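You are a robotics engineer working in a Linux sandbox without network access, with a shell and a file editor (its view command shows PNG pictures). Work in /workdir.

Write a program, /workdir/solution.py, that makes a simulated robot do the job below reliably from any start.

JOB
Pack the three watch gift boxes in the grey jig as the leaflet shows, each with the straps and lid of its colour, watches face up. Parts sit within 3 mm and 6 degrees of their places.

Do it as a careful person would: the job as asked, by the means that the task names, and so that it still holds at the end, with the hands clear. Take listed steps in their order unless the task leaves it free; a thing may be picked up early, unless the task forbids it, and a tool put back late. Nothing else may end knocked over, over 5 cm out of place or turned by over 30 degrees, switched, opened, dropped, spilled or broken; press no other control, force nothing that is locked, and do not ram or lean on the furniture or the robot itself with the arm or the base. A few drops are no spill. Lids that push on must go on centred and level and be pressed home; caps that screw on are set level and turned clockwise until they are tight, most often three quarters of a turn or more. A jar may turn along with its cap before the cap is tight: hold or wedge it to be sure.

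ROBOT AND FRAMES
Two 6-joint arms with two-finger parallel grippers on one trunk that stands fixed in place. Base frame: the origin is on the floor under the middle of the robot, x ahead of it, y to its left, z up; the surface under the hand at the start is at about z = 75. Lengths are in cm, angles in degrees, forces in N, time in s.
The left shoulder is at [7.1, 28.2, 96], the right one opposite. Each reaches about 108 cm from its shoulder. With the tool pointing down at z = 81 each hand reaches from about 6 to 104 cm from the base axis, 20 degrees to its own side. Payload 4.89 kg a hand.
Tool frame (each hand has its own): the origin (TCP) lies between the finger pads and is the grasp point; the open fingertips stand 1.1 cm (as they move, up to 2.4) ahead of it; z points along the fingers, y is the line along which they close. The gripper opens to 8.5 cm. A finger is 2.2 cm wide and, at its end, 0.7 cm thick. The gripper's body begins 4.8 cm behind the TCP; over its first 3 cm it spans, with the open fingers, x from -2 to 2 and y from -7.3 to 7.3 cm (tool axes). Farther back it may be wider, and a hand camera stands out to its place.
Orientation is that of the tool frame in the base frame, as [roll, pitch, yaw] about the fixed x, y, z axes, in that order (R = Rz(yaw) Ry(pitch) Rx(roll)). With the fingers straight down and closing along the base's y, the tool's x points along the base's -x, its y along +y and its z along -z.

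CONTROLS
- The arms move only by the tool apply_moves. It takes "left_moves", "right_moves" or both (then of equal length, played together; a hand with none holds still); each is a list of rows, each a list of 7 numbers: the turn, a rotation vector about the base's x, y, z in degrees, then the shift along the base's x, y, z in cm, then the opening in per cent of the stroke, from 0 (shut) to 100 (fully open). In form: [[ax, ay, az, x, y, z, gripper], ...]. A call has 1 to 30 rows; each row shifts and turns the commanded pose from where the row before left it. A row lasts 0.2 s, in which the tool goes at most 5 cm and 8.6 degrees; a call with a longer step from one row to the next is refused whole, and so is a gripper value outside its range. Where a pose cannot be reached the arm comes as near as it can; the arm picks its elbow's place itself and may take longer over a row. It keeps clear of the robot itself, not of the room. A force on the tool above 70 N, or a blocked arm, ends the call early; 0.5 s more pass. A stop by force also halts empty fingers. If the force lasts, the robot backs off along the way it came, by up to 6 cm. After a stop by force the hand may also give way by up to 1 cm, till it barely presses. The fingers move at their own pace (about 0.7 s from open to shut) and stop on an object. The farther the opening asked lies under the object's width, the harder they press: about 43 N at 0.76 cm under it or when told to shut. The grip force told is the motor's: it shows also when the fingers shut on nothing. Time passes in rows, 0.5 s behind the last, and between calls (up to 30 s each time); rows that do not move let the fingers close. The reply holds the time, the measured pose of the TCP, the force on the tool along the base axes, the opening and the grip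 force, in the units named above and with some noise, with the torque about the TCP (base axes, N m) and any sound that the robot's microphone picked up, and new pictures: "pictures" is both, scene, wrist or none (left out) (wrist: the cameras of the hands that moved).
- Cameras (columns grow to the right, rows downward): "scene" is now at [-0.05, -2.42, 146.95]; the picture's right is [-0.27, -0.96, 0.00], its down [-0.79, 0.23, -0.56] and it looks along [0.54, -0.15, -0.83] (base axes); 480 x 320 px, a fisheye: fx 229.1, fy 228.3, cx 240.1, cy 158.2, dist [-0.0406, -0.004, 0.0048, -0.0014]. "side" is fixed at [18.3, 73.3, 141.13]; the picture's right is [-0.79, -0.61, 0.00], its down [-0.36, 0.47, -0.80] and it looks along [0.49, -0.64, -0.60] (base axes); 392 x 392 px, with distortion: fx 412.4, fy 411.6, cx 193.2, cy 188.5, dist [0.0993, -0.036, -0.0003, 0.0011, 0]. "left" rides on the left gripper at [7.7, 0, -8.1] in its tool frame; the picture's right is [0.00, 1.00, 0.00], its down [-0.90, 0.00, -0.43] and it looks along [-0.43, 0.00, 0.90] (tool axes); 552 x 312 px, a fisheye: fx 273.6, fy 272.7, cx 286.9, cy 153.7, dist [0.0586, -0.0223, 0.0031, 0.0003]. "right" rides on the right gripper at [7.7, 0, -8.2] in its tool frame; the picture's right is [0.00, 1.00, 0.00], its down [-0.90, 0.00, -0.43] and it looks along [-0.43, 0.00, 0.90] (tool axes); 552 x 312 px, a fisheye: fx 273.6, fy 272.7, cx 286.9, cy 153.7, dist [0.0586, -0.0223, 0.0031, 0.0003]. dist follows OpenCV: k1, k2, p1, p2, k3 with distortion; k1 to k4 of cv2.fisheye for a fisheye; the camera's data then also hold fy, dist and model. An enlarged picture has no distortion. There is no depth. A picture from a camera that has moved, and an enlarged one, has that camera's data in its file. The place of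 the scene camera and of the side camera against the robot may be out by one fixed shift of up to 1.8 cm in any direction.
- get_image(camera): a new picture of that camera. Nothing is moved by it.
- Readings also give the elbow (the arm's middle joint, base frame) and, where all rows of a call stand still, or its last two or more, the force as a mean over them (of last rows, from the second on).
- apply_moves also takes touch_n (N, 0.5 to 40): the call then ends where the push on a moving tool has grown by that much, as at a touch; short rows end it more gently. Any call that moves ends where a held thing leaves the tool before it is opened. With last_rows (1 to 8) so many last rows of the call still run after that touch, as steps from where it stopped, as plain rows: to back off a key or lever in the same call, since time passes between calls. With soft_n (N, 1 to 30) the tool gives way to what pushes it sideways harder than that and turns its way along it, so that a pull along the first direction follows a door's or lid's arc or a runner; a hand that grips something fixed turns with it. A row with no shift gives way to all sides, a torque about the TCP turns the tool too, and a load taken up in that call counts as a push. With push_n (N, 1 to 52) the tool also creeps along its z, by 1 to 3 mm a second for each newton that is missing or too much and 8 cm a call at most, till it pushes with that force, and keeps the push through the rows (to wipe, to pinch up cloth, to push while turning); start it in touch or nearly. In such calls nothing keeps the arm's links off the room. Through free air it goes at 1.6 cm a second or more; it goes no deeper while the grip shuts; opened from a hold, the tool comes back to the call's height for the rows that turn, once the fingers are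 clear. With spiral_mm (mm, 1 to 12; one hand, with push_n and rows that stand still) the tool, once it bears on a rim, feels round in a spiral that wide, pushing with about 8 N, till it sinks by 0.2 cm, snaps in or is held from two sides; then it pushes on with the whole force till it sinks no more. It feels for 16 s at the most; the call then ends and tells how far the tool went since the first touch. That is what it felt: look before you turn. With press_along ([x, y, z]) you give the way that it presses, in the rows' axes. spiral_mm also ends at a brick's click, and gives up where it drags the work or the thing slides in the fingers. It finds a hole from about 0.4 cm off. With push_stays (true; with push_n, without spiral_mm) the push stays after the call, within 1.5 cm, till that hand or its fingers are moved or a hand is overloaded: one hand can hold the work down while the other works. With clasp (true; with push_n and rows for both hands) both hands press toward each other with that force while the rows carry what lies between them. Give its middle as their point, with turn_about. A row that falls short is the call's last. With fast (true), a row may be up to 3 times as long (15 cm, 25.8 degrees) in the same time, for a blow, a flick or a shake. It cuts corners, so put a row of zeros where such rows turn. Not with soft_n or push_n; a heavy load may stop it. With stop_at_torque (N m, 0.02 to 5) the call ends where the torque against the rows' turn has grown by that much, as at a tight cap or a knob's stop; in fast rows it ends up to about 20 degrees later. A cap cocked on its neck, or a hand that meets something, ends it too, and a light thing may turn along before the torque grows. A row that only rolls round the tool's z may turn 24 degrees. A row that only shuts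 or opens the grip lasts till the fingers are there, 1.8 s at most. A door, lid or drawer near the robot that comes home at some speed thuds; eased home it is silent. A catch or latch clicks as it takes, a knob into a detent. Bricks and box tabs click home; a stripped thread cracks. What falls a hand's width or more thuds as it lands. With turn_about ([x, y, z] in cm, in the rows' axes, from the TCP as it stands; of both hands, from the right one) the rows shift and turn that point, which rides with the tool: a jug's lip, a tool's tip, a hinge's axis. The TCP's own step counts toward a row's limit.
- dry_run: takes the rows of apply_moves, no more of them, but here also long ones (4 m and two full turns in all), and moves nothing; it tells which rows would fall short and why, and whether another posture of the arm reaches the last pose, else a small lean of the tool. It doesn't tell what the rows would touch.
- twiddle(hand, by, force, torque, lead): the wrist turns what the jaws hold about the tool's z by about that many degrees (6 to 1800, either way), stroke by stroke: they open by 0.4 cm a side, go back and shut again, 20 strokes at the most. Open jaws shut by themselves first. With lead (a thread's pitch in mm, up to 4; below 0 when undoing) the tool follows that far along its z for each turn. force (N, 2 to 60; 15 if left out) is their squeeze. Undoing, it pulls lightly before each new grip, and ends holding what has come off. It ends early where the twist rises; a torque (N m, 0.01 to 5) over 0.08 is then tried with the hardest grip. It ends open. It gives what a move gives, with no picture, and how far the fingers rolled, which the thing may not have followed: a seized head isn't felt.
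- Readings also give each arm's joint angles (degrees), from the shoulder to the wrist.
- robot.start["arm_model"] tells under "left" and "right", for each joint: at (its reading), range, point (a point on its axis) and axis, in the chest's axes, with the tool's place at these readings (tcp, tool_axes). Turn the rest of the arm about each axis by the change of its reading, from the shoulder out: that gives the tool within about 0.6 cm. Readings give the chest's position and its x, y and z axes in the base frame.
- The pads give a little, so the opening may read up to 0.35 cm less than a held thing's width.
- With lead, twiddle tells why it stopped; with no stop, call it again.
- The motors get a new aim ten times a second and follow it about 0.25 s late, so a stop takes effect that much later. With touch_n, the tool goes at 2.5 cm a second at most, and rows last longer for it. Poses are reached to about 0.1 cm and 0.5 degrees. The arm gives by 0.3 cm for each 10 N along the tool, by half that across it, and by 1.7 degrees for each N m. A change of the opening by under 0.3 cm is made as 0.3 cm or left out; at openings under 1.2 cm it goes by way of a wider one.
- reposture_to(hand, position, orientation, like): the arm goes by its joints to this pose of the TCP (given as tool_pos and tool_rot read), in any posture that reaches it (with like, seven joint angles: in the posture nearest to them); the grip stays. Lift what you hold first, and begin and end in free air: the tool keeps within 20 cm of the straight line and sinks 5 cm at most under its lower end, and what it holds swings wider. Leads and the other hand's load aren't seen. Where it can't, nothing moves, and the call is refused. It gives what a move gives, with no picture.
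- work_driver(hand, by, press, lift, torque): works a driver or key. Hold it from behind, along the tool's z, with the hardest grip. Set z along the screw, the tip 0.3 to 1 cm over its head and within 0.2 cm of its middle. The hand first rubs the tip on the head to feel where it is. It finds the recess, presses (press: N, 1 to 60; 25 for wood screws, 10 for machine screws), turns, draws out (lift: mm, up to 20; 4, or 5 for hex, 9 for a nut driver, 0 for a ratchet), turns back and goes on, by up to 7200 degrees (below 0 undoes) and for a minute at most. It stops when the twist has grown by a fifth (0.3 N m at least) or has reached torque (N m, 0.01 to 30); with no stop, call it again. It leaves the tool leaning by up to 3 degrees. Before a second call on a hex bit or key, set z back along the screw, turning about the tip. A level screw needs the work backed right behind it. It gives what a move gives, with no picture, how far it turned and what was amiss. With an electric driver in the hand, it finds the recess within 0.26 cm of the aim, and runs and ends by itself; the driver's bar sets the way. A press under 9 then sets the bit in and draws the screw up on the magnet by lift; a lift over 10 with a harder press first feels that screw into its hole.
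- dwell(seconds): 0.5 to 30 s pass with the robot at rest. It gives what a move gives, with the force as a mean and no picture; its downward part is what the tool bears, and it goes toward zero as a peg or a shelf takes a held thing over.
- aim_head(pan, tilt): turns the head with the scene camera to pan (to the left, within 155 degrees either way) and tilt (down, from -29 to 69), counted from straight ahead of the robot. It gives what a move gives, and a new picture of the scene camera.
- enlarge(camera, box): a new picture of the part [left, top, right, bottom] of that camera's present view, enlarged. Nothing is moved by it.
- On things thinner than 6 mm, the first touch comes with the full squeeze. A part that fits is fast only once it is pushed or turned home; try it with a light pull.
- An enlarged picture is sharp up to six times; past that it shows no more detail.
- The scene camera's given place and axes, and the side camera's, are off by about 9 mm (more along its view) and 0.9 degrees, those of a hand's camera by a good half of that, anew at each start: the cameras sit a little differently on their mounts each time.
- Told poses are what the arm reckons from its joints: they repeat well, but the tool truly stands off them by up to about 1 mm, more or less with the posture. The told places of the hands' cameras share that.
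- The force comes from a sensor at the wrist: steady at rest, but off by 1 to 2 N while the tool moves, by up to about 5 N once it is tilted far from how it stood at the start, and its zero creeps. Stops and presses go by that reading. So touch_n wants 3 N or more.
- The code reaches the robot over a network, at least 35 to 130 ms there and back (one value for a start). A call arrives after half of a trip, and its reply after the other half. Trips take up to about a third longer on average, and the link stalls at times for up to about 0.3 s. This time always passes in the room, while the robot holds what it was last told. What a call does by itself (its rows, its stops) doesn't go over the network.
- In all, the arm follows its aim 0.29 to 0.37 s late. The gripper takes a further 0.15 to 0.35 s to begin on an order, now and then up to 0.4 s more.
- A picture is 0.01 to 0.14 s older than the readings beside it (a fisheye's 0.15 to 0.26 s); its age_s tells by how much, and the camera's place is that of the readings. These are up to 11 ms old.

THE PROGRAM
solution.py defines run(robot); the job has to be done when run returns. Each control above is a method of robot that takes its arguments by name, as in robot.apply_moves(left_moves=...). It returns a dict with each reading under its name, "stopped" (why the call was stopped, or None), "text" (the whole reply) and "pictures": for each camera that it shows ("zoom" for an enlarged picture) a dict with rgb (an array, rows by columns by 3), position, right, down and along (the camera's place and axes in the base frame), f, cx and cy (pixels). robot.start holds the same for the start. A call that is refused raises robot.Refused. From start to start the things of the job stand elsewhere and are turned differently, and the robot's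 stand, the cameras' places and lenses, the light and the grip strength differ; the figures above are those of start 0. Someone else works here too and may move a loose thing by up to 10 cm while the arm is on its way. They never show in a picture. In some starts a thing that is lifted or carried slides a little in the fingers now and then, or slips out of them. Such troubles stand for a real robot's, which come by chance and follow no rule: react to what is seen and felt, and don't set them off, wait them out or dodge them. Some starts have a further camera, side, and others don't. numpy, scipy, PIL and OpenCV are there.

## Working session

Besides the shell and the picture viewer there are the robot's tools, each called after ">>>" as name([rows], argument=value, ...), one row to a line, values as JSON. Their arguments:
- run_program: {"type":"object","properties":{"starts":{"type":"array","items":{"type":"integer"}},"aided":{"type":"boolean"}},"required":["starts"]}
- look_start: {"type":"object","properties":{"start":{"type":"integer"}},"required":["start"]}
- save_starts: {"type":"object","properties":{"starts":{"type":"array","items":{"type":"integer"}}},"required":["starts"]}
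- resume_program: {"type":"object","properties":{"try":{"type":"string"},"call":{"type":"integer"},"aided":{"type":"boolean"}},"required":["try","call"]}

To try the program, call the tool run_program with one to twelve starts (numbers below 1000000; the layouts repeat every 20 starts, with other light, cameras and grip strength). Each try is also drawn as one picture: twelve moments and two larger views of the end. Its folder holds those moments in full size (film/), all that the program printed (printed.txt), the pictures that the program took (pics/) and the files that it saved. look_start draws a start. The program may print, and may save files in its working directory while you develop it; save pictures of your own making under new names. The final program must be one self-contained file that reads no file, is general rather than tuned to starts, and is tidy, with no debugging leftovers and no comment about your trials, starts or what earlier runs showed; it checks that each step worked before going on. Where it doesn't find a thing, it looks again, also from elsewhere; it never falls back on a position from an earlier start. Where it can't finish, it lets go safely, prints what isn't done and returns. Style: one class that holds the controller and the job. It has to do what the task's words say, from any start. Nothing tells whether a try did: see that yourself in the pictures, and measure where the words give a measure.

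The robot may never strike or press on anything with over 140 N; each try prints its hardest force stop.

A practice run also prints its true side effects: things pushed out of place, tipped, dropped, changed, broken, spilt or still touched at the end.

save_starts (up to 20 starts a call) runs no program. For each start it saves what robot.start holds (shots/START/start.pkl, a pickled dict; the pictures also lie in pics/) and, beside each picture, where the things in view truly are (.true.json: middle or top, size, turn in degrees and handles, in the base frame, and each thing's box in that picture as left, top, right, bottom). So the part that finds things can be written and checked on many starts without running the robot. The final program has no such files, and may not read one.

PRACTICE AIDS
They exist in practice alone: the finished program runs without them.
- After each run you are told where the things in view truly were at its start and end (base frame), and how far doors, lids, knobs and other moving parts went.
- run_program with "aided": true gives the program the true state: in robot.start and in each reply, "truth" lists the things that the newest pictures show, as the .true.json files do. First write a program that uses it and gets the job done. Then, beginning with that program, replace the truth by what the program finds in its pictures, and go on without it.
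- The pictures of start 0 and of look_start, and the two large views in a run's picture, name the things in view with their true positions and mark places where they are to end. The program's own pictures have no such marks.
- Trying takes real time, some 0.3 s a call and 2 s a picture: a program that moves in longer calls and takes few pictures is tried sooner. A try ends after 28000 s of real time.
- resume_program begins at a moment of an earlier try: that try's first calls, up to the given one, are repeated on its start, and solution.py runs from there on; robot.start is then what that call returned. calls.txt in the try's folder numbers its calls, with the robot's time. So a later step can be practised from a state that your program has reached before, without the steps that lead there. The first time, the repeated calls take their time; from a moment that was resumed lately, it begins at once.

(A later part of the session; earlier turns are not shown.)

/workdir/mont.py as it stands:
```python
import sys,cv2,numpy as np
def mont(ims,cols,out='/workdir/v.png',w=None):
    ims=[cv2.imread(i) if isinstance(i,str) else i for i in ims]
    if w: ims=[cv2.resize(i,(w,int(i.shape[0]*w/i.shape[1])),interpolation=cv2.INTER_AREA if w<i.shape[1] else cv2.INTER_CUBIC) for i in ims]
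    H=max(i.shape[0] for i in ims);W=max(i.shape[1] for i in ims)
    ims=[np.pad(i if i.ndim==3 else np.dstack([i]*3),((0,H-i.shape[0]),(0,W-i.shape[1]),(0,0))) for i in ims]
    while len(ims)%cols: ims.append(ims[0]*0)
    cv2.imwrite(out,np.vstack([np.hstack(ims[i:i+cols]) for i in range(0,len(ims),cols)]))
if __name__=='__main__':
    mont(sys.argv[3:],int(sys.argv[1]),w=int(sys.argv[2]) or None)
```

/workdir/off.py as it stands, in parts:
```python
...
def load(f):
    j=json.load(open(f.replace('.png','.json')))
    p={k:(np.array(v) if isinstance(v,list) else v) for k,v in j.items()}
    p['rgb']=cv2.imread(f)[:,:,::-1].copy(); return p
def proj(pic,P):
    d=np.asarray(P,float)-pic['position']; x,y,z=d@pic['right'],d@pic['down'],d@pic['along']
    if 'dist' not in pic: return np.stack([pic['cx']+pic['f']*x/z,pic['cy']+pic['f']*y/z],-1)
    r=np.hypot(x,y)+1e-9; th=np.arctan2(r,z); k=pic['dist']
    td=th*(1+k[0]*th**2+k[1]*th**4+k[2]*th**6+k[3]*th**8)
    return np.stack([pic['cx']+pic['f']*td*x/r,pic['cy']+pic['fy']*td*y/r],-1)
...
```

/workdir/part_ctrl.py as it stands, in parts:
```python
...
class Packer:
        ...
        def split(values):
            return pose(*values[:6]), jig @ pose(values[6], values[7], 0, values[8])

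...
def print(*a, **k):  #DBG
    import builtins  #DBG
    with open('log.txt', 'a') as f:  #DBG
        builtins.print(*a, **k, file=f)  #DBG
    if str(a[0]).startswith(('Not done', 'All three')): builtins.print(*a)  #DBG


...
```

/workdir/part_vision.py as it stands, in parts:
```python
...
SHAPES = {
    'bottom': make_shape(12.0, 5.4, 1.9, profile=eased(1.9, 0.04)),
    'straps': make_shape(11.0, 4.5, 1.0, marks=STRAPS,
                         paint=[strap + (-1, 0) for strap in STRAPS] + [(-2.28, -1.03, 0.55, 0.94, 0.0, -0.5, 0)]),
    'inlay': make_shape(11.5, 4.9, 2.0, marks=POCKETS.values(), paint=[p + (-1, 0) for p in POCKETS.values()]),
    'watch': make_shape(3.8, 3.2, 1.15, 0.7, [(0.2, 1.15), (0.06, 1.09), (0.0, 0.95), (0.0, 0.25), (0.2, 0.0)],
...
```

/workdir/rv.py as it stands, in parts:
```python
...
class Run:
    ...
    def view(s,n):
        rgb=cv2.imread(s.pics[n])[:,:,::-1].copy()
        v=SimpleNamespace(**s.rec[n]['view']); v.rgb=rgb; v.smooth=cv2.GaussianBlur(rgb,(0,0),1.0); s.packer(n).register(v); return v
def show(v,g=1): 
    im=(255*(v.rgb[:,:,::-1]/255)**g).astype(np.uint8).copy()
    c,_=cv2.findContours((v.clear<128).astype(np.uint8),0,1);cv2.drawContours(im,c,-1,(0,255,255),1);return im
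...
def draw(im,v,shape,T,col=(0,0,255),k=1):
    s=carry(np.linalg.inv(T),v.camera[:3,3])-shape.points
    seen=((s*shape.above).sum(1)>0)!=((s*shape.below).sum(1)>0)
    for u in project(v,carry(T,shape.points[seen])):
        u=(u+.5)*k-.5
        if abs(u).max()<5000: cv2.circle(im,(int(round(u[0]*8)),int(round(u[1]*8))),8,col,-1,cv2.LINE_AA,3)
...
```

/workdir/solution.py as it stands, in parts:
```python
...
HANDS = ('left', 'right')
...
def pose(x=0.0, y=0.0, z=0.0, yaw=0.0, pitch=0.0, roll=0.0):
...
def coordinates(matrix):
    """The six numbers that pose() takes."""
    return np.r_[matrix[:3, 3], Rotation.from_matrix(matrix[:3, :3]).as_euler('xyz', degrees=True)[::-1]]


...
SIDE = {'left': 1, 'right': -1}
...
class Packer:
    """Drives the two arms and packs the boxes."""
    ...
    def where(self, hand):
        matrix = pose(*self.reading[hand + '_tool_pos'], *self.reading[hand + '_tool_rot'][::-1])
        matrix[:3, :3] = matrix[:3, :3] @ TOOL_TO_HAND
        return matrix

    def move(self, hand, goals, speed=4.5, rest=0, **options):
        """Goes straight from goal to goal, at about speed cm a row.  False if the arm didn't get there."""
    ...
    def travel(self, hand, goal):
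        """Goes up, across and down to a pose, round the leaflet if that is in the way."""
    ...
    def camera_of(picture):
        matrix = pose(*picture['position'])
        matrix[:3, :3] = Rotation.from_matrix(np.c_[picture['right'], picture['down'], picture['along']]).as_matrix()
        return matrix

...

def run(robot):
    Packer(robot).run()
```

```bash
cd /workdir && cat rv.py ed.py lg.sh build.py gaps.py; ls; ls runs; W=170 ./lg.sh 014_start109 | sed -n 120,230p
```

```text
"""Loads the views of a debug run."""
import pickle,glob,sys,json,os
sys.path.insert(0,'/workdir')
import solution as S
from solution import *
from mont import mont
np.set_printoptions(suppress=True,linewidth=200,precision=2)
del print
class Run:
    gain=None
    def __init__(s,name):
        s.dir=glob.glob(f'/workdir/runs/{name}*')[0]; s.rec=[None]
        with open(s.dir+'/views.pkl','rb') as f:
            while True:
                try: s.rec.append(pickle.load(f))
                except EOFError: break
        s.pics=[None]+sorted(glob.glob(s.dir+'/pics/*_zoom.png'),key=lambda f:int(os.path.basename(f).split('_')[0]))
        s.start=int(s.dir.split('start')[-1].split('_')[0])
    def __len__(s): return min(len(s.rec),len(s.pics))
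    def packer(s,n):
        r=s.rec[n]; last=s.rec[-1]; p=object.__new__(Packer)
        p.gain=s.gain or last.get('gain') or {h:np.ones(3,np.float32) for h in HANDS}; p.correction=last['correction']; p.jig=last['jig']; p.leaflet=last['leaflet']; p.nests=r['nests']; p.held=r['held']; p.loose=r['loose']; p.active=r['view']['name']
        p.floor=np.mean([j[2,3] for j in p.jig.values()]) if p.jig else 75.
        return p
    def view(s,n):
        rgb=cv2.imread(s.pics[n])[:,:,::-1].copy()
        v=SimpleNamespace(**s.rec[n]['view']); v.rgb=rgb; v.smooth=cv2.GaussianBlur(rgb,(0,0),1.0); s.packer(n).register(v); return v
def show(v,g=1): 
    im=(255*(v.rgb[:,:,::-1]/255)**g).astype(np.uint8).copy()
    c,_=cv2.findContours((v.clear<128).astype(np.uint8),0,1);cv2.drawContours(im,c,-1,(0,255,255),1);return im
def classes(v):
    col={'green':(0,90,0),'blue':(255,60,0),'pink':(180,100,255),'brown':(0,130,200),'white':(255,255,255),'black':(0,0,0)}
    Y,X=np.indices(v.rgb.shape[:2]); P=carry(v.camera,np.dstack([(X-v.centre[0])/v.f,(Y-v.centre[1])/v.f,X*0+1])*10); m=materials(v,P)
    return np.clip(sum(m[k][...,None]*np.array(c) for k,c in col.items()),0,255).astype(np.uint8)
def draw(im,v,shape,T,col=(0,0,255),k=1):
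    s=carry(np.linalg.inv(T),v.camera[:3,3])-shape.points
    seen=((s*shape.above).sum(1)>0)!=((s*shape.below).sum(1)>0)
    for u in project(v,carry(T,shape.points[seen])):
        u=(u+.5)*k-.5
        if abs(u).max()<5000: cv2.circle(im,(int(round(u[0]*8)),int(round(u[1]*8))),8,col,-1,cv2.LINE_AA,3)
def tpose(t): return pose(*t['centre'][:2],t['centre'][2]-t['size'][2]/2,t['yaw']+90)
def rect(v,T,z,hx,hy,s=0.01,grid=.5):
    # top view in the part's frame: x up, y left
    X,Y=np.meshgrid(np.arange(hx,-hx,-s),np.arange(hy,-hy,-s),indexing='ij')
    im=sample(v.rgb,project(v,carry(T,np.stack([X,Y,X*0+z],-1))))[:,:,::-1]
    im=(255*(im/255)**.6).astype(np.uint8).copy()
    if grid:
        for x in np.arange(-np.floor(hx),hx,grid):
            r=int(round((hx-x)/s)); im[min(r,len(im)-1),::5]=(0,0,255); cv2.putText(im,'%g'%x,(0,r),0,.4,(0,255,255))
        for y in np.arange(-np.floor(hy),hy,grid):
            k=int(round((hy-y)/s)); im[::5,min(k,im.shape[1]-1)]=(0,0,255); cv2.putText(im,'%g'%y,(k,10),0,.4,(0,255,255))
    return im
V,F,C='part_vision.py','part_find.py','part_ctrl.py'
def sub(f,a,b,c=1):
    s=open(f).read(); assert s.count(a)>=1,(f,a); open(f,'w').write(s.replace(a,b) if c==0 else s.replace(a,b,c))
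def between(f,a,b,new):
    """replace from the start of a up to (not including) b"""
    s=open(f).read(); i=s.index(a); j=s.index(b,i+len(a)) if b else len(s); open(f,'w').write(s[:i]+new+s[j:])
#!/bin/bash
# compact log: lg.sh RUN [from-pattern]
for d in runs/$1*; do echo "== $d"; sed 's/ *\[v\([0-9]*\)\]/ v\1/g; s/  */ /g; s/\[ /[/g; s/ \]/]/g; s/-0\.\([] ]\)/0\1/g; s/\([ []-\?\)0\./\1./g' $d/log.txt | cut -c1-${W:-200}; done
import sys
s=''.join(open(f'/workdir/part_{n}.py').read() for n in('vision','find','ctrl'))
if 'dbg' not in sys.argv:
    s='\n'.join(l for l in s.split('\n') if '#DBG' not in l)
    while '\n\n\n\n' in s: s=s.replace('\n\n\n\n','\n\n\n')
open('/workdir/solution.py','w').write(s); compile(s,'solution.py','exec')
import json,glob,numpy as np
def truth(s):
    th={}
    for f in glob.glob(f'/workdir/shots/{s%20}/pics/*.true.json'):
        for t in json.load(open(f))['things']: th[(t['name'],tuple(t['centre']))]=t
    return list(th.values())
def outline(t):
    a=np.radians(t['yaw']);R=np.array([[np.cos(a),-np.sin(a)],[np.sin(a),np.cos(a)]]);w,l=np.array(t['size'][:2])/2
    u=np.linspace(-1,1,40)
    P=np.vstack([np.c_[u*w,u*0+l],np.c_[u*w,u*0-l],np.c_[u*0+w,u*l],np.c_[u*0-w,u*l]])
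    if 'charger' in t['name']: P=P/np.linalg.norm(P,axis=1)[:,None]*w
    return P@R.T+t['centre'][:2]
if __name__=='__main__':
  for s in range(20):
    T=truth(s);O=[outline(t) for t in T]
    g=sorted((round(float(np.linalg.norm(O[i][:,None]-O[j],axis=2).min()),1),T[i]['name'][-6:],T[j]['name'][-6:]) for i in range(len(T)) for j in range(i))
    r=max((round(float(np.hypot(t['centre'][0]-6,abs(t['centre'][1])-42))),t['name'][-6:],t['centre'][:2]) for t in T)
    print(s,g[:2],r)
body.py
build.py
cal0.pkl
cal0.py
col.py
devlib.py
ed.py
gaps.py
jigfit.py
jigfit2.py
lg.sh
mktour.py
mont.py
off.py
old
ov.py
part_ctrl.py
part_find.py
part_vision.py
pics
runs
rv.py
shots
solution.py
start0
t1.py
t2.py
tfind.py
tfind2.py
tour.py
v.png
v2.png
002_start1
003_start1
004_start1
005_start1
006_start1
007_start20
007_start21
007_start22
008_start1
009_start2
010_start1
011_start3
011_start5
013_start104
013_start106
013_start107
013_start108
013_start110
013_start112
014_start109
014_start3
014_start5
 v105 seen right [75.06 -11.12 74.99 178.38] .76 .94 grasp (0, 0, 0) 6.0 1.2
 v106 v107 grip 4.9 5.3 [.06 -.1 -3.11 .22 . -.1] .51 [-.2, -1.1, .8]
 v108 held [-.04 .07 -.13] .38 slid [.01 .18 -.14 -.21 -.2 -.05] .79 5.9
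 base [.06 .01 -.17] .56 [.09 .03 -.27]
 down [-.06 -.03 -.12 .2 -.2 .15] short 0 False [.0, -.7, 1.7] 6.1
 v109 inspect [.01 .02 -.01 . .2 .22] .87 .91
inlay pink 493.6
 v110 seen right [75.44 -21.04 74.99 6.69] .83 .91 grasp (0, 0, 0) 6.0 -.7
 v111 v112 grip 4.9 6.4 [.05 .11 -3.14 .24 -.2 -.1] .47 [-.5, -1.2, .8]
 v113 held [.03 -.03 -.07] .75 or [.04 -.02 -.13 -.06 -.11 .12] .76 6.3
 base [.03 .02 .03] .67 [.06 .02 .04]
 down [.04 .01 -.1 .06 -.2 -.1] short 0 False [.2, -1.2, 3.4] 5.9
 v114 inspect [.1 .02 -.04 .07 .05 -.14] .82 .92
inlay blue 519.5
 v115 seen right [74.63 -31.81 74.99 47.03] .74 .94 grasp (0, 0, 0) 6.0 -.3
 v116 v117 grip 4.9 5.6 [0 .11 -3.1 .09 .2 -.1] .55 [-.1, -1.0, 1.3]
 v118 held [-.01 -.02 -.1] .72 or [.01 -.03 -.13 -.1 -.09 -.2] .73 6.4
 base [.08 0 -.24] .65 [.12 .01 -.13]
 down [-.02 .03 -.1 .2 . .1] short 0 False [-.6, -.7, 2.5] 6.4
 v119 inspect [.06 .02 -.1 .11 .07 -.09] .87 .92
watch black 543.8
 v120 seen left [49.15 8.28 74.99 -59.53] .78 .97 grasp (0, 0, 0) 4.3 -.1
 v121 v122 grip 3.26 18.2 [-.03 .1 -2.82 -.12 .2 0] .7 [-.4, .3, .9]
 v123 held [.03 .03 -.08] .34 slid [-.23 .05 .37 -.2 2.24 -.54] .64 18.4
 base [-.02 -.04 -.01] .74 [-.02 -.04 0]
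 put back at [52.8 31.4 77.4]
 v124 round [([53.0, 31.5, 75.0, -10.5, .0, .0], 1.74)]
watch black 575.1
 v125 seen left [53.03 31.48 74.99 -10.78] .7 .93 grasp (0, 0, 0) 4.3 -.7
 v126 v127 grip 3.26 18.7 [-.05 .13 -2.84 -.01 -.2 .2] .73 [-.8, .0, .2]
 v128 held [.02 .02 .12] .57 slid [-.38 .04 .44 -.08 2.62 -.17] .64 19.1
 base [-.01 -.02 .] .74 [-.01 -.02 .01]
 put back at [53.3 31.3 77.4]
 v129 round [([53.5, 31.3, 75.1, -10.6, .0, .0], 1.74)]
watch black 602.3
 v130 part not there
 v131 round [([53.4, 31.4, 75.1, -10.7, .0, .0], 1.75)]
watch black 608.9
 v132 seen left [53.47 31.35 74.99 -10.72] .65 .92 grasp (0, 0, 0) 4.3 -.7
 v133 v134 grip 3.26 19.0 [.04 .12 -2.86 .4 -.2 .1] .74 [-.8, .1, .7]
 v135 held [-.02 .02 .08] .56 or [.48 -.02 -.52 .39 -3.93 .33] .58 19.2
 base [. .01 .03] .72 [. .01 .04]
 down [.04 0 .04 -.18 -.2 -.1] short 0 True [.2, .5, 1.7] 19.6
 v136 v137 inspect [.09 -.02 .02 -.29 -.43 .09] .76 .89
watch pink 635.2
 v138 seen left [53.57 21.06 74.99 80.3] .73 .96 grasp (0, 0, 0) 4.3 .1
 v139 v140 grip 3.26 18.9 [-.01 -.04 -2.79 .11 -.1 .2] .71 [-.1, .0, .9]
 v141 held [.05 .04 .17] .38 slid [.41 .13 -.54 -.1 -4.23 .05] .61 19.3
 base [0 .01 -.12] .74 [-.01 .01 -.11]
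 down [.07 .03 -.15 .03 .17 -.15] short 0 False [-.3, .0, -.1] 19.0
 v142 v143 inspect [-.22 .07 .23 -.05 .46 -.09] .68 None
 v144 v145 v146 round []
watch pink 671.0
 v147 seen right [59.66 -14.59 74.99 -151.96] .74 .96 grasp (0, 0, 0) 4.3 .9
 v148 v149 grip 3.26 19.3 [-.03 -.13 -2.8 -.06 -.1 .1] .7 [-.9, -.9, .5]
 v150 held [-.08 .04 -.29] .44 slid [.33 .15 -.39 -.18 -3.51 .16] .59 18.9
 base [.01 0 -.05] .65 [.01 0 -.04]
 down [-.03 -.02 .91 -.04 .29 .25] short 0 True [.0, -1.3, 2.0] 19.5
 v151 held [.01 0 .24] .59 or [.02 0 -.03 .29 .12 .2] .59 19.0
 base [-.05 .03 -.1] .62 [-.06 .03 -.13]
 down [0 -.01 .84 .17 -.11 .13] short 0 True [.3, -.7, 2.0] 19.3
 v152 held [.06 0 .28] .59 or [.09 -.01 -.07 .44 -.02 .28] .6 18.7
 base [-.09 -.01 -.06] .57 [-.09 -.01 -.07]
 down [-.02 .02 .83 . .09 -.16] short 0 True [.3, -1.1, 2.4] 19.7
 v153 held [.01 -.01 .06] .59 or [.04 -.01 -.06 .27 -.14 .27] .6 19.1
 base [-.09 . -.02] .6 [-.1 . -.02]
 down [-.08 . .82 .02 .09 -.06] short 0 True [.6, -.9, 2.5] 18.3
 v154 held [.01 .01 .17] .59 or [.02 .01 -.02 .31 -.09 .24] .6 19.1
 base [-.1 -.02 -.09] .56 [-.1 -.02 -.13]
 down [-.07 . .81 -.21 .19 -.24] short 0 True [.5, -1.2, 1.3] 19.2
 v155 held [. 0 -.1] .59 or [.01 0 -.02 -.06 -.11 .13] .59 19.0
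 base [-.1 . -.13] .56 [-.1 . -.16]
 down [-.03 .07 .8 .23 .19 -.17] short 0 True [.0, -1.1, 2.1] 19.0
 put back at [74.9 -11.1 78.3]
 v156 round [([74.8, -11.1, 74.7, -1.9, .0, .0], 1.57)]
watch pink 747.1
 v157 seen right [74.7 -11.07 74.99 -2.13] .65 .96 grasp (0, 0, 0) 4.3 -.8
 v158 v159 grip 3.26 18.4 [.01 .07 -2.85 0 -.3 .2] .76 [-.2, -1.4, .6]
 v160 held [-.03 .02 -.27] .51 or [.22 .01 -.23 .06 -2.2 -.21] .55 18.8
 base [-.09 .01 -.07] .58 [-.09 .01 -.08]
 down [.08 .03 1.15 -.05 -.5 .1] short 0 True [.7, -1.5, 2.2] 18.7
 v161 held [. -.01 .71] .42 slid [.09 -.01 -.03 .83 4.2 .32] .5 19.0
 base [-.12 . -.08] .62 [-.13 0 -.12]
 down [.11 -.01 1.08 -.31 -.4 .06] short .02 True [1.3, -1.4, 2.6] 19.1
 v162 held [-.03 -.03 .33] .41 slid [-.26 .01 .2 -.4 6.92 -.02] .61 19.0
 base [-.13 .02 -.01] .61 [-.13 .02 -.04]
 put back at [74.4 -11.1 77.6]
 v163 round [([74.8, -11.1, 75.0, -1.7, .0, .0], 1.57)]
watch pink 787.6
 v164 seen right [74.77 -11.08 74.99 -1.82] .62 .96 grasp (0, 0, 0) 4.3 -.8
 v165 v166 grip 3.26 18.8 [-.06 .11 -2.83 -.26 -.2 -.1] .76 [.1, -1.1, .7]
 v167 held [-.05 -.02 -.21] .52 or [.19 -.03 -.22 -.23 -2.34 -.03] .57 18.4
 base [-.19 .01 -.02] .61 [-.18 .01 0]
 down [.08 -.01 1.13 -.04 -.4 .3] short 0 True [.3, -1.2, 3.0] 19.0
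 v168 held [.01 -.02 .97] .4 slid [.06 0 .01 1.05 4.38 .47] .54 19.0
 base [-.16 .04 .04] .57 [-.16 .03 .]
 down [.17 .02 1.05 .07 -.51 .13] short .07 True [1.7, .0, 3.1] 18.6
 v169 held [.02 -.02 .22] .46 slid [-.11 0 .06 -.15 7.32 .09] .65 19.1
 base [-.19 .04 -.02] .58 [-.19 .04 -.01]
 put back at [74.4 -11.1 77.7]
 v170 round [([74.9, -11.1, 74.7, -2.4, .0, .0], 1.57)]
watch pink 827.7
 v171 seen right [74.76 -11.1 74.99 -2.31] .65 .96 grasp (0, 0, 0) 4.3 -.8
 v172 v173 grip 3.26 18.7 [-.01 .08 -2.82 0 -.2 -.2] .76 [-.5, -1.0, .6]
 v174 held [-.01 0 -.08] .52 or [.27 -.03 -.26 -.08 -2.66 .14] .55 19.1
 base [-.19 . -.04] .57 [-.19 .01 -.02]
 down [.03 .01 1.09 -.12 -.5 .3] short .01 True [.9, -.7, 3.0] 18.7
 v175 held [-.03 -.02 .55] .38 slid [-.19 .01 .24 .16 8.12 -.04] .56 19.2
 base [-.18 0 -.03] .6 [-.17 0 -.02]
 put back at [74.6 -11.2 77.5]
 v176 round [([75.1, -11.1, 74.6, -1.9, .0, .0], 1.56)]
```

```bash
cd /workdir && cat mont.py && cat > t1.py <<'E'
from rv import *
r=Run('014_start109')
ims=[]
for n in (122,123,140,141):
    v=r.view(n); rec=r.rec[n]
    h=(rec['held'] or r.rec[n+1]['held'])
    im=cv2.resize(show(v,.6),None,fx=1.5,fy=1.5,interpolation=cv2.INTER_CUBIC)
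    draw(im,v,SHAPES['watch'],v.hand@h.grip,k=1.5)
    ims.append(im); print(v.f,v.centre,[t for t in rec['truth'] if 'watch' in t['name']][:1] if not isinstance(rec['truth'],dict) else rec['truth'].keys())
mont(ims,2)
E
python3 t1.py
```

```text
import sys,cv2,numpy as np
def mont(ims,cols,out='/workdir/v.png',w=None):
    ims=[cv2.imread(i) if isinstance(i,str) else i for i in ims]
    if w: ims=[cv2.resize(i,(w,int(i.shape[0]*w/i.shape[1])),interpolation=cv2.INTER_AREA if w<i.shape[1] else cv2.INTER_CUBIC) for i in ims]
    H=max(i.shape[0] for i in ims);W=max(i.shape[1] for i in ims)
    ims=[np.pad(i if i.ndim==3 else np.dstack([i]*3),((0,H-i.shape[0]),(0,W-i.shape[1]),(0,0))) for i in ims]
    while len(ims)%cols: ims.append(ims[0]*0)
    cv2.imwrite(out,np.vstack([np.hstack(ims[i:i+cols]) for i in range(0,len(ims),cols)]))
if __name__=='__main__':
    mont(sys.argv[3:],int(sys.argv[1]),w=int(sys.argv[2]) or None)
1364.3 [212.8 -42. ] [{'name': 'finished smartwatch', 'centre': [53.5, 21.0, 75.6], 'size': [3.3, 4.2, 1.1], 'yaw': -9.0, 'tilt': 0, 'foot_top_z': [75.0, 76.1]}]
534.4 [248.1 314.2] [{'name': 'finished smartwatch', 'centre': [53.5, 21.0, 75.6], 'size': [3.3, 4.2, 1.1], 'yaw': -9.0, 'tilt': 0, 'foot_top_z': [75.0, 76.1]}]
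1362.7 [201.9 -41.9] [{'name': 'finished smartwatch', 'centre': [53.7, 21.0, 75.6], 'size': [3.3, 4.2, 1.1], 'yaw': -9.0, 'tilt': 0, 'foot_top_z': [75.0, 76.1]}]
537.1 [254.5 311.6] [{'name': 'finished smartwatch', 'centre': [70.0, 10.2, 81.8], 'size': [3.3, 4.2, 1.1], 'yaw': -90.0, 'tilt': 0, 'foot_top_z': [81.3, 82.4]}]
```

View /workdir/v.png

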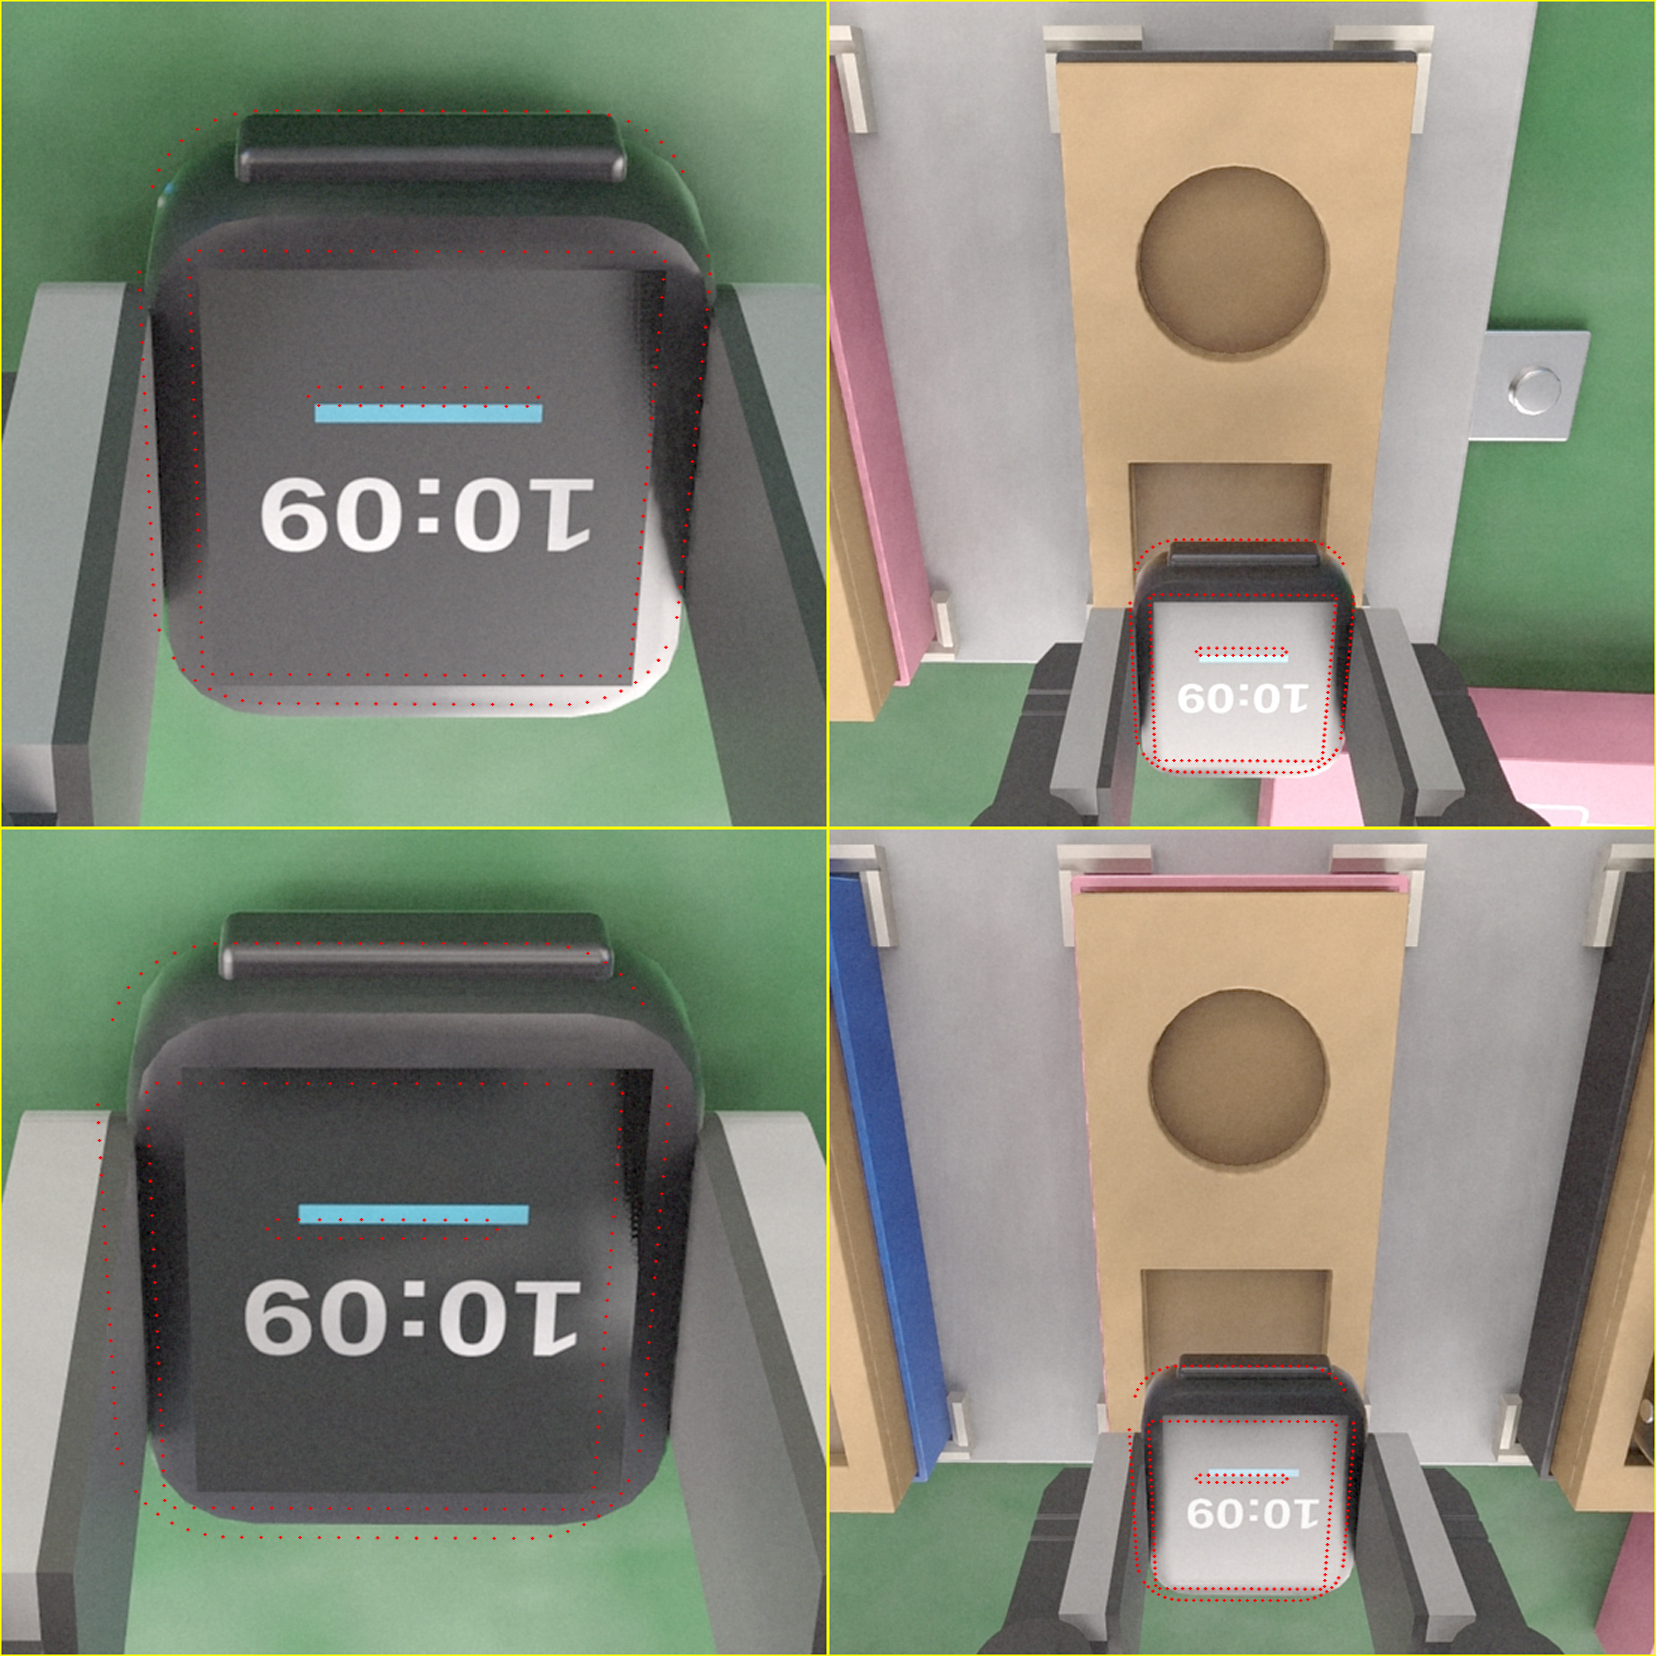

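```bash
cd /workdir && ls runs/014_start109 | head; head -c 1500 runs/014_start109/calls.txt; echo; sed -n 330,336p runs/014_start109/calls.txt | cut -c1-300; ls runs/006_start1; f=$(ls runs/014_start109/pics/*zoom.json | head -1); cat $f; cat start0/pics/000_left.json; cat off.py
```

```text
calls.txt
film
film.png
log.txt
pics
printed.txt
solution.py
views.pkl
1 1.6 s apply_moves
2 3.1 s apply_moves
3 6.2 s apply_moves
4 8.3 s apply_moves
5 8.3 s enlarge
6 10.7 s apply_moves
7 10.7 s enlarge
8 13.0 s apply_moves
9 13.1 s enlarge
10 15.8 s apply_moves
11 15.9 s enlarge
12 18.0 s apply_moves
13 18.0 s enlarge
14 20.4 s apply_moves
15 20.4 s enlarge
16 23.1 s apply_moves
17 25.0 s apply_moves
18 25.1 s enlarge
19 27.4 s apply_moves
20 27.5 s enlarge
21 29.8 s apply_moves
22 29.9 s enlarge
23 32.6 s apply_moves
24 32.6 s enlarge
25 34.7 s apply_moves
26 34.8 s enlarge
27 37.1 s apply_moves
28 37.1 s enlarge
29 40.9 s apply_moves
30 40.9 s enlarge
31 44.7 s apply_moves
32 44.7 s enlarge
33 50.6 s apply_moves
34 50.7 s enlarge
35 54.6 s apply_moves
36 54.7 s enlarge
37 57.4 s apply_moves
38 57.4 s enlarge
39 61.2 s apply_moves
40 61.2 s enlarge
41 64.8 s apply_moves
42 67.9 s apply_moves
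43 70.4 s apply_moves
44 71.9 s apply_moves
45 76.9 s apply_moves
46 80.0 s apply_moves
47 80.0 s enlarge
48 83.8 s apply_moves
49 83.8 s enlarge
50 89.7 s apply_moves
51 89.8 s enlarge
52 93.7 s apply_moves
53 93.8 s enlarge
54 96.5 s apply_moves
55 96.5 s enlarge
56 100.1 s apply_moves
57 100.1 s enlarge
58 103.6 s apply_moves
59 106.7 s apply_moves
60 109.5 s apply_moves
61 111.0 s apply_moves
62 143.9 s apply_moves
63 143.9 s enlarge
64 145.7 s apply_moves
65 145.8 s enlarge
66 147.5 s apply_moves
67 149.4 s apply_moves
68 149.4 s enlarge
69 150.6 s apply_moves
70 153.9 s apply_moves
71 154.0 s enlarge
72 155.7 s apply_moves
73 158.8 s apply_moves
74
330 497.1 s apply_moves
331 497.2 s enlarge
332 499.5 s apply_moves
333 499.5 s enlarge
334 501.3 s apply_moves
335 503.2 s apply_moves
336 503.2 s enlarge
calls.txt
film
film.png
pics
printed.txt
solution.py
{"position": [36.1, 48.14, 115.68], "right": [0.0003, 1.0, -0.0011], "down": [0.9724, 0.0, 0.2333], "along": [0.2333, -0.0011, -0.9724], "f": 389.2, "cx": 277.7, "cy": 270.7, "age_s": 0.19}{"position": [58.0, 33.56, 117.07], "right": [0.0026, 1.0, 0.0006], "down": [0.9013, -0.0026, 0.4331], "along": [0.4331, -0.0006, -0.9013], "f": 273.6, "cx": 286.9, "cy": 153.7, "fy": 272.7, "dist": [0.0586, -0.0223, 0.0031, 0.0003], "model": "fisheye", "age_s": 0.216}import json,glob,cv2,numpy as np
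from mont import mont
def load(f):
    j=json.load(open(f.replace('.png','.json')))
    p={k:(np.array(v) if isinstance(v,list) else v) for k,v in j.items()}
    p['rgb']=cv2.imread(f)[:,:,::-1].copy(); return p
def proj(pic,P):
    d=np.asarray(P,float)-pic['position']; x,y,z=d@pic['right'],d@pic['down'],d@pic['along']
    if 'dist' not in pic: return np.stack([pic['cx']+pic['f']*x/z,pic['cy']+pic['f']*y/z],-1)
    r=np.hypot(x,y)+1e-9; th=np.arctan2(r,z); k=pic['dist']
    td=th*(1+k[0]*th**2+k[1]*th**4+k[2]*th**6+k[3]*th**8)
    return np.stack([pic['cx']+pic['f']*td*x/r,pic['cy']+pic['fy']*td*y/r],-1)
def rect(pic,x0,x1,y0,y1,z,s,grid=0):
    X,Y=np.meshgrid(np.arange(x1,x0,-s),np.arange(y1,y0,-s),indexing='ij')
    uv=(proj(pic,np.stack([X,Y,X*0+z],-1))-0.5).astype(np.float32)
    im=cv2.remap(pic['rgb'][:,:,::-1],uv[...,0],uv[...,1],cv2.INTER_CUBIC)
    if grid:
        for x in np.arange(np.ceil(x0),x1,grid): 
            r=int(round((x1-x)/s)); im[min(r,len(im)-1),::4]=(0,0,255); cv2.putText(im,'%g'%x,(0,r),0,.4,(0,255,255))
        for y in np.arange(np.ceil(y0),y1,grid):
            c=int(round((y1-y)/s)); im[::4,min(c,im.shape[1]-1)]=(0,0,255); cv2.putText(im,'%g'%y,(c,10),0,.4,(0,255,255))
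    return im
from scipy.spatial.transform import Rotation as Rot
def corr(p,c):
    A=np.stack([p['right'],p['down'],p['along']],1); U,_,V=np.linalg.svd(A); A=U@V
    B=A@Rot.from_rotvec(c[3:6],degrees=True).as_matrix()
    return dict(p,position=p['position']+A@c[:3],right=B[:,0],down=B[:,1],along=B[:,2])
def local(pic,c,yaw,z,hx,hy,s,grid=1):
    # top view in the thing's frame: x right, y up
    X,Y=np.meshgrid(np.arange(-hx,hx,s),np.arange(hy,-hy,-s))
    a=np.radians(yaw); W=np.stack([c[0]+X*np.cos(a)-Y*np.sin(a),c[1]+X*np.sin(a)+Y*np.cos(a),X*0+z],-1)
    uv=(proj(pic,W)-0.5).astype(np.float32)
    im=cv2.remap(pic['rgb'][:,:,::-1],uv[...,0],uv[...,1],cv2.INTER_CUBIC)
    if grid:
        for y in np.arange(-np.floor(hy),hy,grid):
            r=int(round((hy-y)/s)); im[min(r,len(im)-1),::5]=(0,0,255); cv2.putText(im,'%g'%y,(0,r),0,.4,(0,255,255))
        for x in np.arange(-np.floor(hx),hx,grid):
            k=int(round((x+hx)/s)); im[::5,min(k,im.shape[1]-1)]=(0,0,255); cv2.putText(im,'%g'%x,(k,10),0,.4,(0,255,255))
    return im
```

```bash
cd /workdir && cp solution.py old/solution_014.py && python3 build.py && python3 - <<'E'
s=open('solution.py').read()
s=s[:s.index('def run(robot):')]+'''
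def run(robot):
    import pickle
    np.set_printoptions(suppress=True, linewidth=200, precision=3)
    p=Packer(robot); out=[]
    p.travel=lambda hand,goal: p.move(hand,[goal],rest=1)
    for hand in HANDS:
        s=SIDE[hand]
        for x,y,z,yaw,pitch in ((55,25,95,0,0),(55,25,95,80,0),(55,25,95,-80,0),(55,25,95,-150,0),(75,5,90,0,0),(75,5,90,-80,0),(45,50,90,0,0),(45,50,90,80,12)):
            p.travel(hand,pose(x,s*y,z,s*yaw,pitch))
            a=p.where(hand)
            z1=robot.enlarge(camera=hand,box=[130,0,442,312])
            p.reading=robot.dwell(seconds=1.0); b=p.where(hand)
            g=robot.get_image(camera=hand)
            z2=robot.enlarge(camera=hand,box=[130,0,442,312])
            cams=[p.camera_of(q) for q in (z1['pictures']['zoom'],g['pictures'][hand],z2['pictures']['zoom'])]
            hs=[c@np.linalg.inv(p.mount[hand]) for c in cams]
            print(hand,x,y,yaw,'a-b',(coordinates(a)-coordinates(b))[:4],'cam-b',*[(coordinates(h)-coordinates(b))[:4] for h in hs])
            out.append((hand,a,b,cams,{k:v for k,v in p.reading.items() if k!='pictures'}))
        p.travel(hand,pose(48,s*48,98))
    print(list(z2.keys()),z2['text'])
    hand='left'
    p.travel(hand,pose(55,10,90))
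    robot.dwell(seconds=1.0)
    robot.get_image(camera=hand)
    for box in ([130,0,442,312],[230,100,330,200],[130,0,230,100],[342,212,442,312],[200,150,360,310],[0,0,312,312],[240,0,552,312]):
        robot.enlarge(camera=hand,box=box)
    pickle.dump((out,p.mount,{k:v for k,v in robot.start.items() if k!='pictures'}),open('out.pkl','wb'))
'''
open('solution.py','w').write(s)
E
```

```text
(no output)
```

>>> run_program(starts=[109])

```text
start 109: the program ran to its end; ended at 103 s after 92 calls; force stops 0; side effects: none; picture: runs/015_start109/film.png
truly, at the start (base frame, cm): black box bottom middle [51.5, 43.3, 75.9], turned -59.0 degrees; black strap pack middle [52.6, -34.1, 75.5], turned 130.0 degrees; brown box inlay middle [75.0, -11.2, 76.0], turned 88.0 degrees; finished smartwatch middle [53.5, 21.0, 75.6], turned -9.0 degrees; round white charger middle [43.3, 14.4, 75.5], turned -103.0 degrees; black box lid middle [80.2, 44.4, 76.2], turned 29.0 degrees; pink box bottom middle [49.0, 61.8, 75.9], turned 142.0 degrees; pink strap pack middle [49.4, -5.1, 75.5], turned -9.0 degrees; brown box inlay middle [75.4, -21.1, 76.0], turned -83.0 degrees; finished smartwatch middle [49.1, 8.1, 75.6], turned -149.0 degrees; round white charger middle [56.5, 0.3, 75.5], turned 168.0 degrees; pink box lid middle [78.3, 26.5, 76.2], turned -2.0 degrees; blue box bottom middle [52.7, 31.5, 75.9], turned -101.0 degrees; blue strap pack middle [48.1, -22.7, 75.5], turned -113.0 degrees; brown box inlay middle [74.6, -31.9, 76.0], turned -43.0 degrees; finished smartwatch middle [59.7, -14.7, 75.6], turned 118.0 degrees
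truly, at the end (base frame, cm): black box bottom middle [51.5, 43.3, 75.9], turned -59.0 degrees; black strap pack middle [52.6, -34.1, 75.5], turned 130.0 degrees; brown box inlay middle [75.0, -11.2, 76.0], turned 88.0 degrees; finished smartwatch middle [53.5, 21.0, 75.6], turned -9.0 degrees; round white charger middle [43.3, 14.4, 75.5], turned -103.0 degrees; black box lid middle [80.2, 44.4, 76.2], turned 29.0 degrees; pink box bottom middle [49.0, 61.8, 75.9], turned 142.0 degrees; pink strap pack middle [49.4, -5.1, 75.5], turned -9.0 degrees; brown box inlay middle [75.4, -21.1, 76.0], turned -83.0 degrees; finished smartwatch middle [49.1, 8.1, 75.6], turned -149.0 degrees; round white charger middle [56.5, 0.3, 75.5], turned 168.0 degrees; pink box lid middle [78.3, 26.5, 76.2], turned -2.0 degrees; blue box bottom middle [52.7, 31.5, 75.9], turned -101.0 degrees; blue strap pack middle [48.1, -22.7, 75.5], turned -113.0 degrees; brown box inlay middle [74.6, -31.9, 76.0], turned -43.0 degrees; finished smartwatch middle [59.7, -14.7, 75.6], turned 118.0 degrees
left 55 25 0 a-b [-0.01 -0.02 -0.01  0.  ] cam-b [-0.01   0.003  0.02   0.086] [-0.008  0.011  0.032  0.085] [-0.008  0.011  0.032  0.082]
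left 55 25 80 a-b [0.01 0.   0.   0.  ] cam-b [0.188 0.043 0.02  0.031] [0.192 0.042 0.029 0.005] [0.192 0.042 0.029 0.005]
left 55 25 -80 a-b [0. 0. 0. 0.] cam-b [-0.099  0.167  0.011  0.043] [-0.094  0.168  0.011  0.083] [-0.094  0.168  0.011  0.083]
left 55 25 -150 a-b [0. 0. 0. 0.] cam-b [0.077 0.288 0.035 0.048] [0.07  0.293 0.035 0.085] [0.07  0.293 0.035 0.085]
left 75 5 0 a-b [ 0.   -0.02 -0.01  0.  ] cam-b [ 0.005 -0.044  0.036  0.041] [ 0.006 -0.04   0.037  0.009] [ 0.006 -0.04   0.037  0.009]
left 75 5 -80 a-b [0. 0. 0. 0.] cam-b [-0.046  0.182  0.023  0.033] [-0.041  0.182  0.024  0.073] [-0.041  0.182  0.024  0.073]
left 45 50 0 a-b [-0.02  0.02  0.    0.  ] cam-b [-0.048 -0.023  0.024  0.071] [-0.029 -0.035  0.022  0.044] [-0.029 -0.035  0.022  0.041]
left 45 50 80 a-b [-0.01  0.01  0.    0.  ] cam-b [0.211 0.01  0.061 0.06 ] [0.206 0.009 0.071 0.017] [0.206 0.009 0.071 0.017]
right 55 25 0 a-b [-0.01 -0.02  0.01  0.  ] cam-b [ 0.007 -0.032  0.018  0.1  ] [ 0.017 -0.023  0.007  0.1  ] [ 0.017 -0.023  0.017  0.1  ]
right 55 25 80 a-b [0. 0. 0. 0.] cam-b [-0.131  0.039  0.005  0.05 ] [-0.126  0.04   0.005  0.08 ] [-0.126  0.04   0.005  0.08 ]
right 55 25 -80 a-b [0.  0.  0.  0.1] cam-b [0.092 0.121 0.    0.083] [0.097 0.12  0.    0.048] [0.097 0.12  0.    0.048]
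right 55 25 -150 a-b [ 0.    0.   -0.01  0.  ] cam-b [0.008 0.223 0.007 0.054] [0.011 0.218 0.017 0.024] [0.011 0.217 0.017 0.024]
right 75 5 0 a-b [ 0.    0.   -0.01 -0.  ] cam-b [-0.005  0.013 -0.014  0.032] [-0.002  0.009 -0.001  0.062] [-0.002  0.009 -0.001  0.062]
right 75 5 -80 a-b [0.  0.  0.  0.1] cam-b [ 0.064  0.114 -0.006  0.145] [ 0.059  0.113 -0.017  0.105] [ 0.059  0.113 -0.016  0.105]
right 45 50 0 a-b [0. 0. 0. 0.] cam-b [ 0.008 -0.021  0.017  0.015] [ 0.015 -0.019  0.024  0.05 ] [ 0.015 -0.019  0.024  0.05 ]
right 45 50 80 a-b [ 0.    0.02 -0.01 -0.1 ] cam-b [-0.128  0.049  0.    -0.031] [-0.126  0.049  0.001  0.002] [-0.126  0.049  0.001  0.002]
['stopped', 'text', '1.42 times; it has an f, cx and cy of its own', 'pictures'] 1.42 times; it has an f, cx and cy of its own
```

```bash
cd /workdir && ls runs/015_start109/pics | tail -18 && cat > t1.py <<'E'
from off import *
import os
fs=sorted(glob.glob('runs/015_start109/pics/*.png'),key=lambda f:int(os.path.basename(f).split('_')[0]))[-8:]
P=[load(f) for f in fs]
np.set_printoptions(suppress=True,precision=3,linewidth=200)
for p in P: print(p['rgb'].shape,p['f'],p['cx'],p['cy'],p['along'],p['position'])
def warp(src,dst):
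    Y,X=np.indices(dst['rgb'].shape[:2]); W=dst['position']+10*(dst['along']+((X+.5-dst['cx'])/dst['f'])[...,None]*dst['right']+((Y+.5-dst['cy'])/dst['f'])[...,None]*dst['down'])
    uv=(proj(src,W)-.5).astype(np.float32)
    ok=(uv>2).all(-1)&(uv<np.array(src['rgb'].shape[1::-1])-3).all(-1)
    return cv2.remap(src['rgb'],uv[...,0],uv[...,1],cv2.INTER_CUBIC),ok
ref=P[1]
g=lambda im: cv2.GaussianBlur(im.astype(np.float32).mean(2),(0,0),1.5)
for p in [P[0]]+P[2:]:
    w,ok=warp(p,ref); ok=cv2.erode(ok.astype(np.uint8),np.ones((9,9)))
    M=np.eye(2,3,dtype=np.float32)
    cc,M=cv2.findTransformECC(g(ref['rgb']),g(w),M,cv2.MOTION_AFFINE,(3,100,1e-6),ok,1)
    c=np.argwhere(ok).mean(0)[::-1]
    print(round(cc,4),(M[:,:2]-np.eye(2)).ravel()*100,M@np.r_[c,1]-c,c)
mont([p['rgb'][:,:,::-1] for p in P],4,w=380)
E
python3 t1.py
```

```text
096_zoom.json
096_zoom.png
101_left.json
101_left.png
102_zoom.json
102_zoom.png
103_zoom.json
103_zoom.png
104_zoom.json
104_zoom.png
105_zoom.json
105_zoom.png
106_zoom.json
106_zoom.png
107_zoom.json
107_zoom.png
108_zoom.json
108_zoom.png
(312, 552, 3) 273.6 286.9 153.7 [ 0.435 -0.004 -0.901] [47.39 10.22 98.22]
(552, 552, 3) 389.2 277.7 270.7 [ 0.435 -0.004 -0.901] [47.39 10.22 98.22]
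(552, 552, 3) 1472.6 314.2 296.7 [ 0.435 -0.004 -0.901] [47.39 10.22 98.22]
(552, 552, 3) 1113.3 788.5 775.5 [ 0.435 -0.004 -0.901] [47.39 10.22 98.22]
(552, 552, 3) 1101.1 -225.0 -241.4 [ 0.435 -0.004 -0.901] [47.39 10.22 98.22]
(552, 552, 3) 826.8 300.8 11.2 [ 0.435 -0.004 -0.901] [47.39 10.22 98.22]
(552, 552, 3) 128.7 275.8 275.8 [ 0.435 -0.004 -0.901] [47.39 10.22 98.22]
(552, 552, 3) 291.3 68.7 270.2 [ 0.435 -0.004 -0.901] [47.39 10.22 98.22]
0.9935 [ 0.059  0.024  0.031 -0.009] [-0.295 -0.27 ] [275.366 274.71 ]
0.9984 [ 0.346  0.586  0.107 -0.01 ] [-0.732 -0.317] [267. 265.]
0.9996 [ 0.136 -0.048  0.138 -0.153] [-0.198  0.058] [98.  93.5]
0.9989 [ 0.055 -0.028  0.061  0.161] [-0.147 -0.257] [454. 453.]
0.9979 [ 0.015  0.046  0.023 -0.019] [-0.051 -0.328] [265.5 395. ]
0.9934 [ 0.02   0.009  0.04  -0.069] [0.433 0.417] [275.5 275.5]
0.9991 [-0.025 -0.     0.028 -0.005] [0.013 0.039] [372.  275.5]
```

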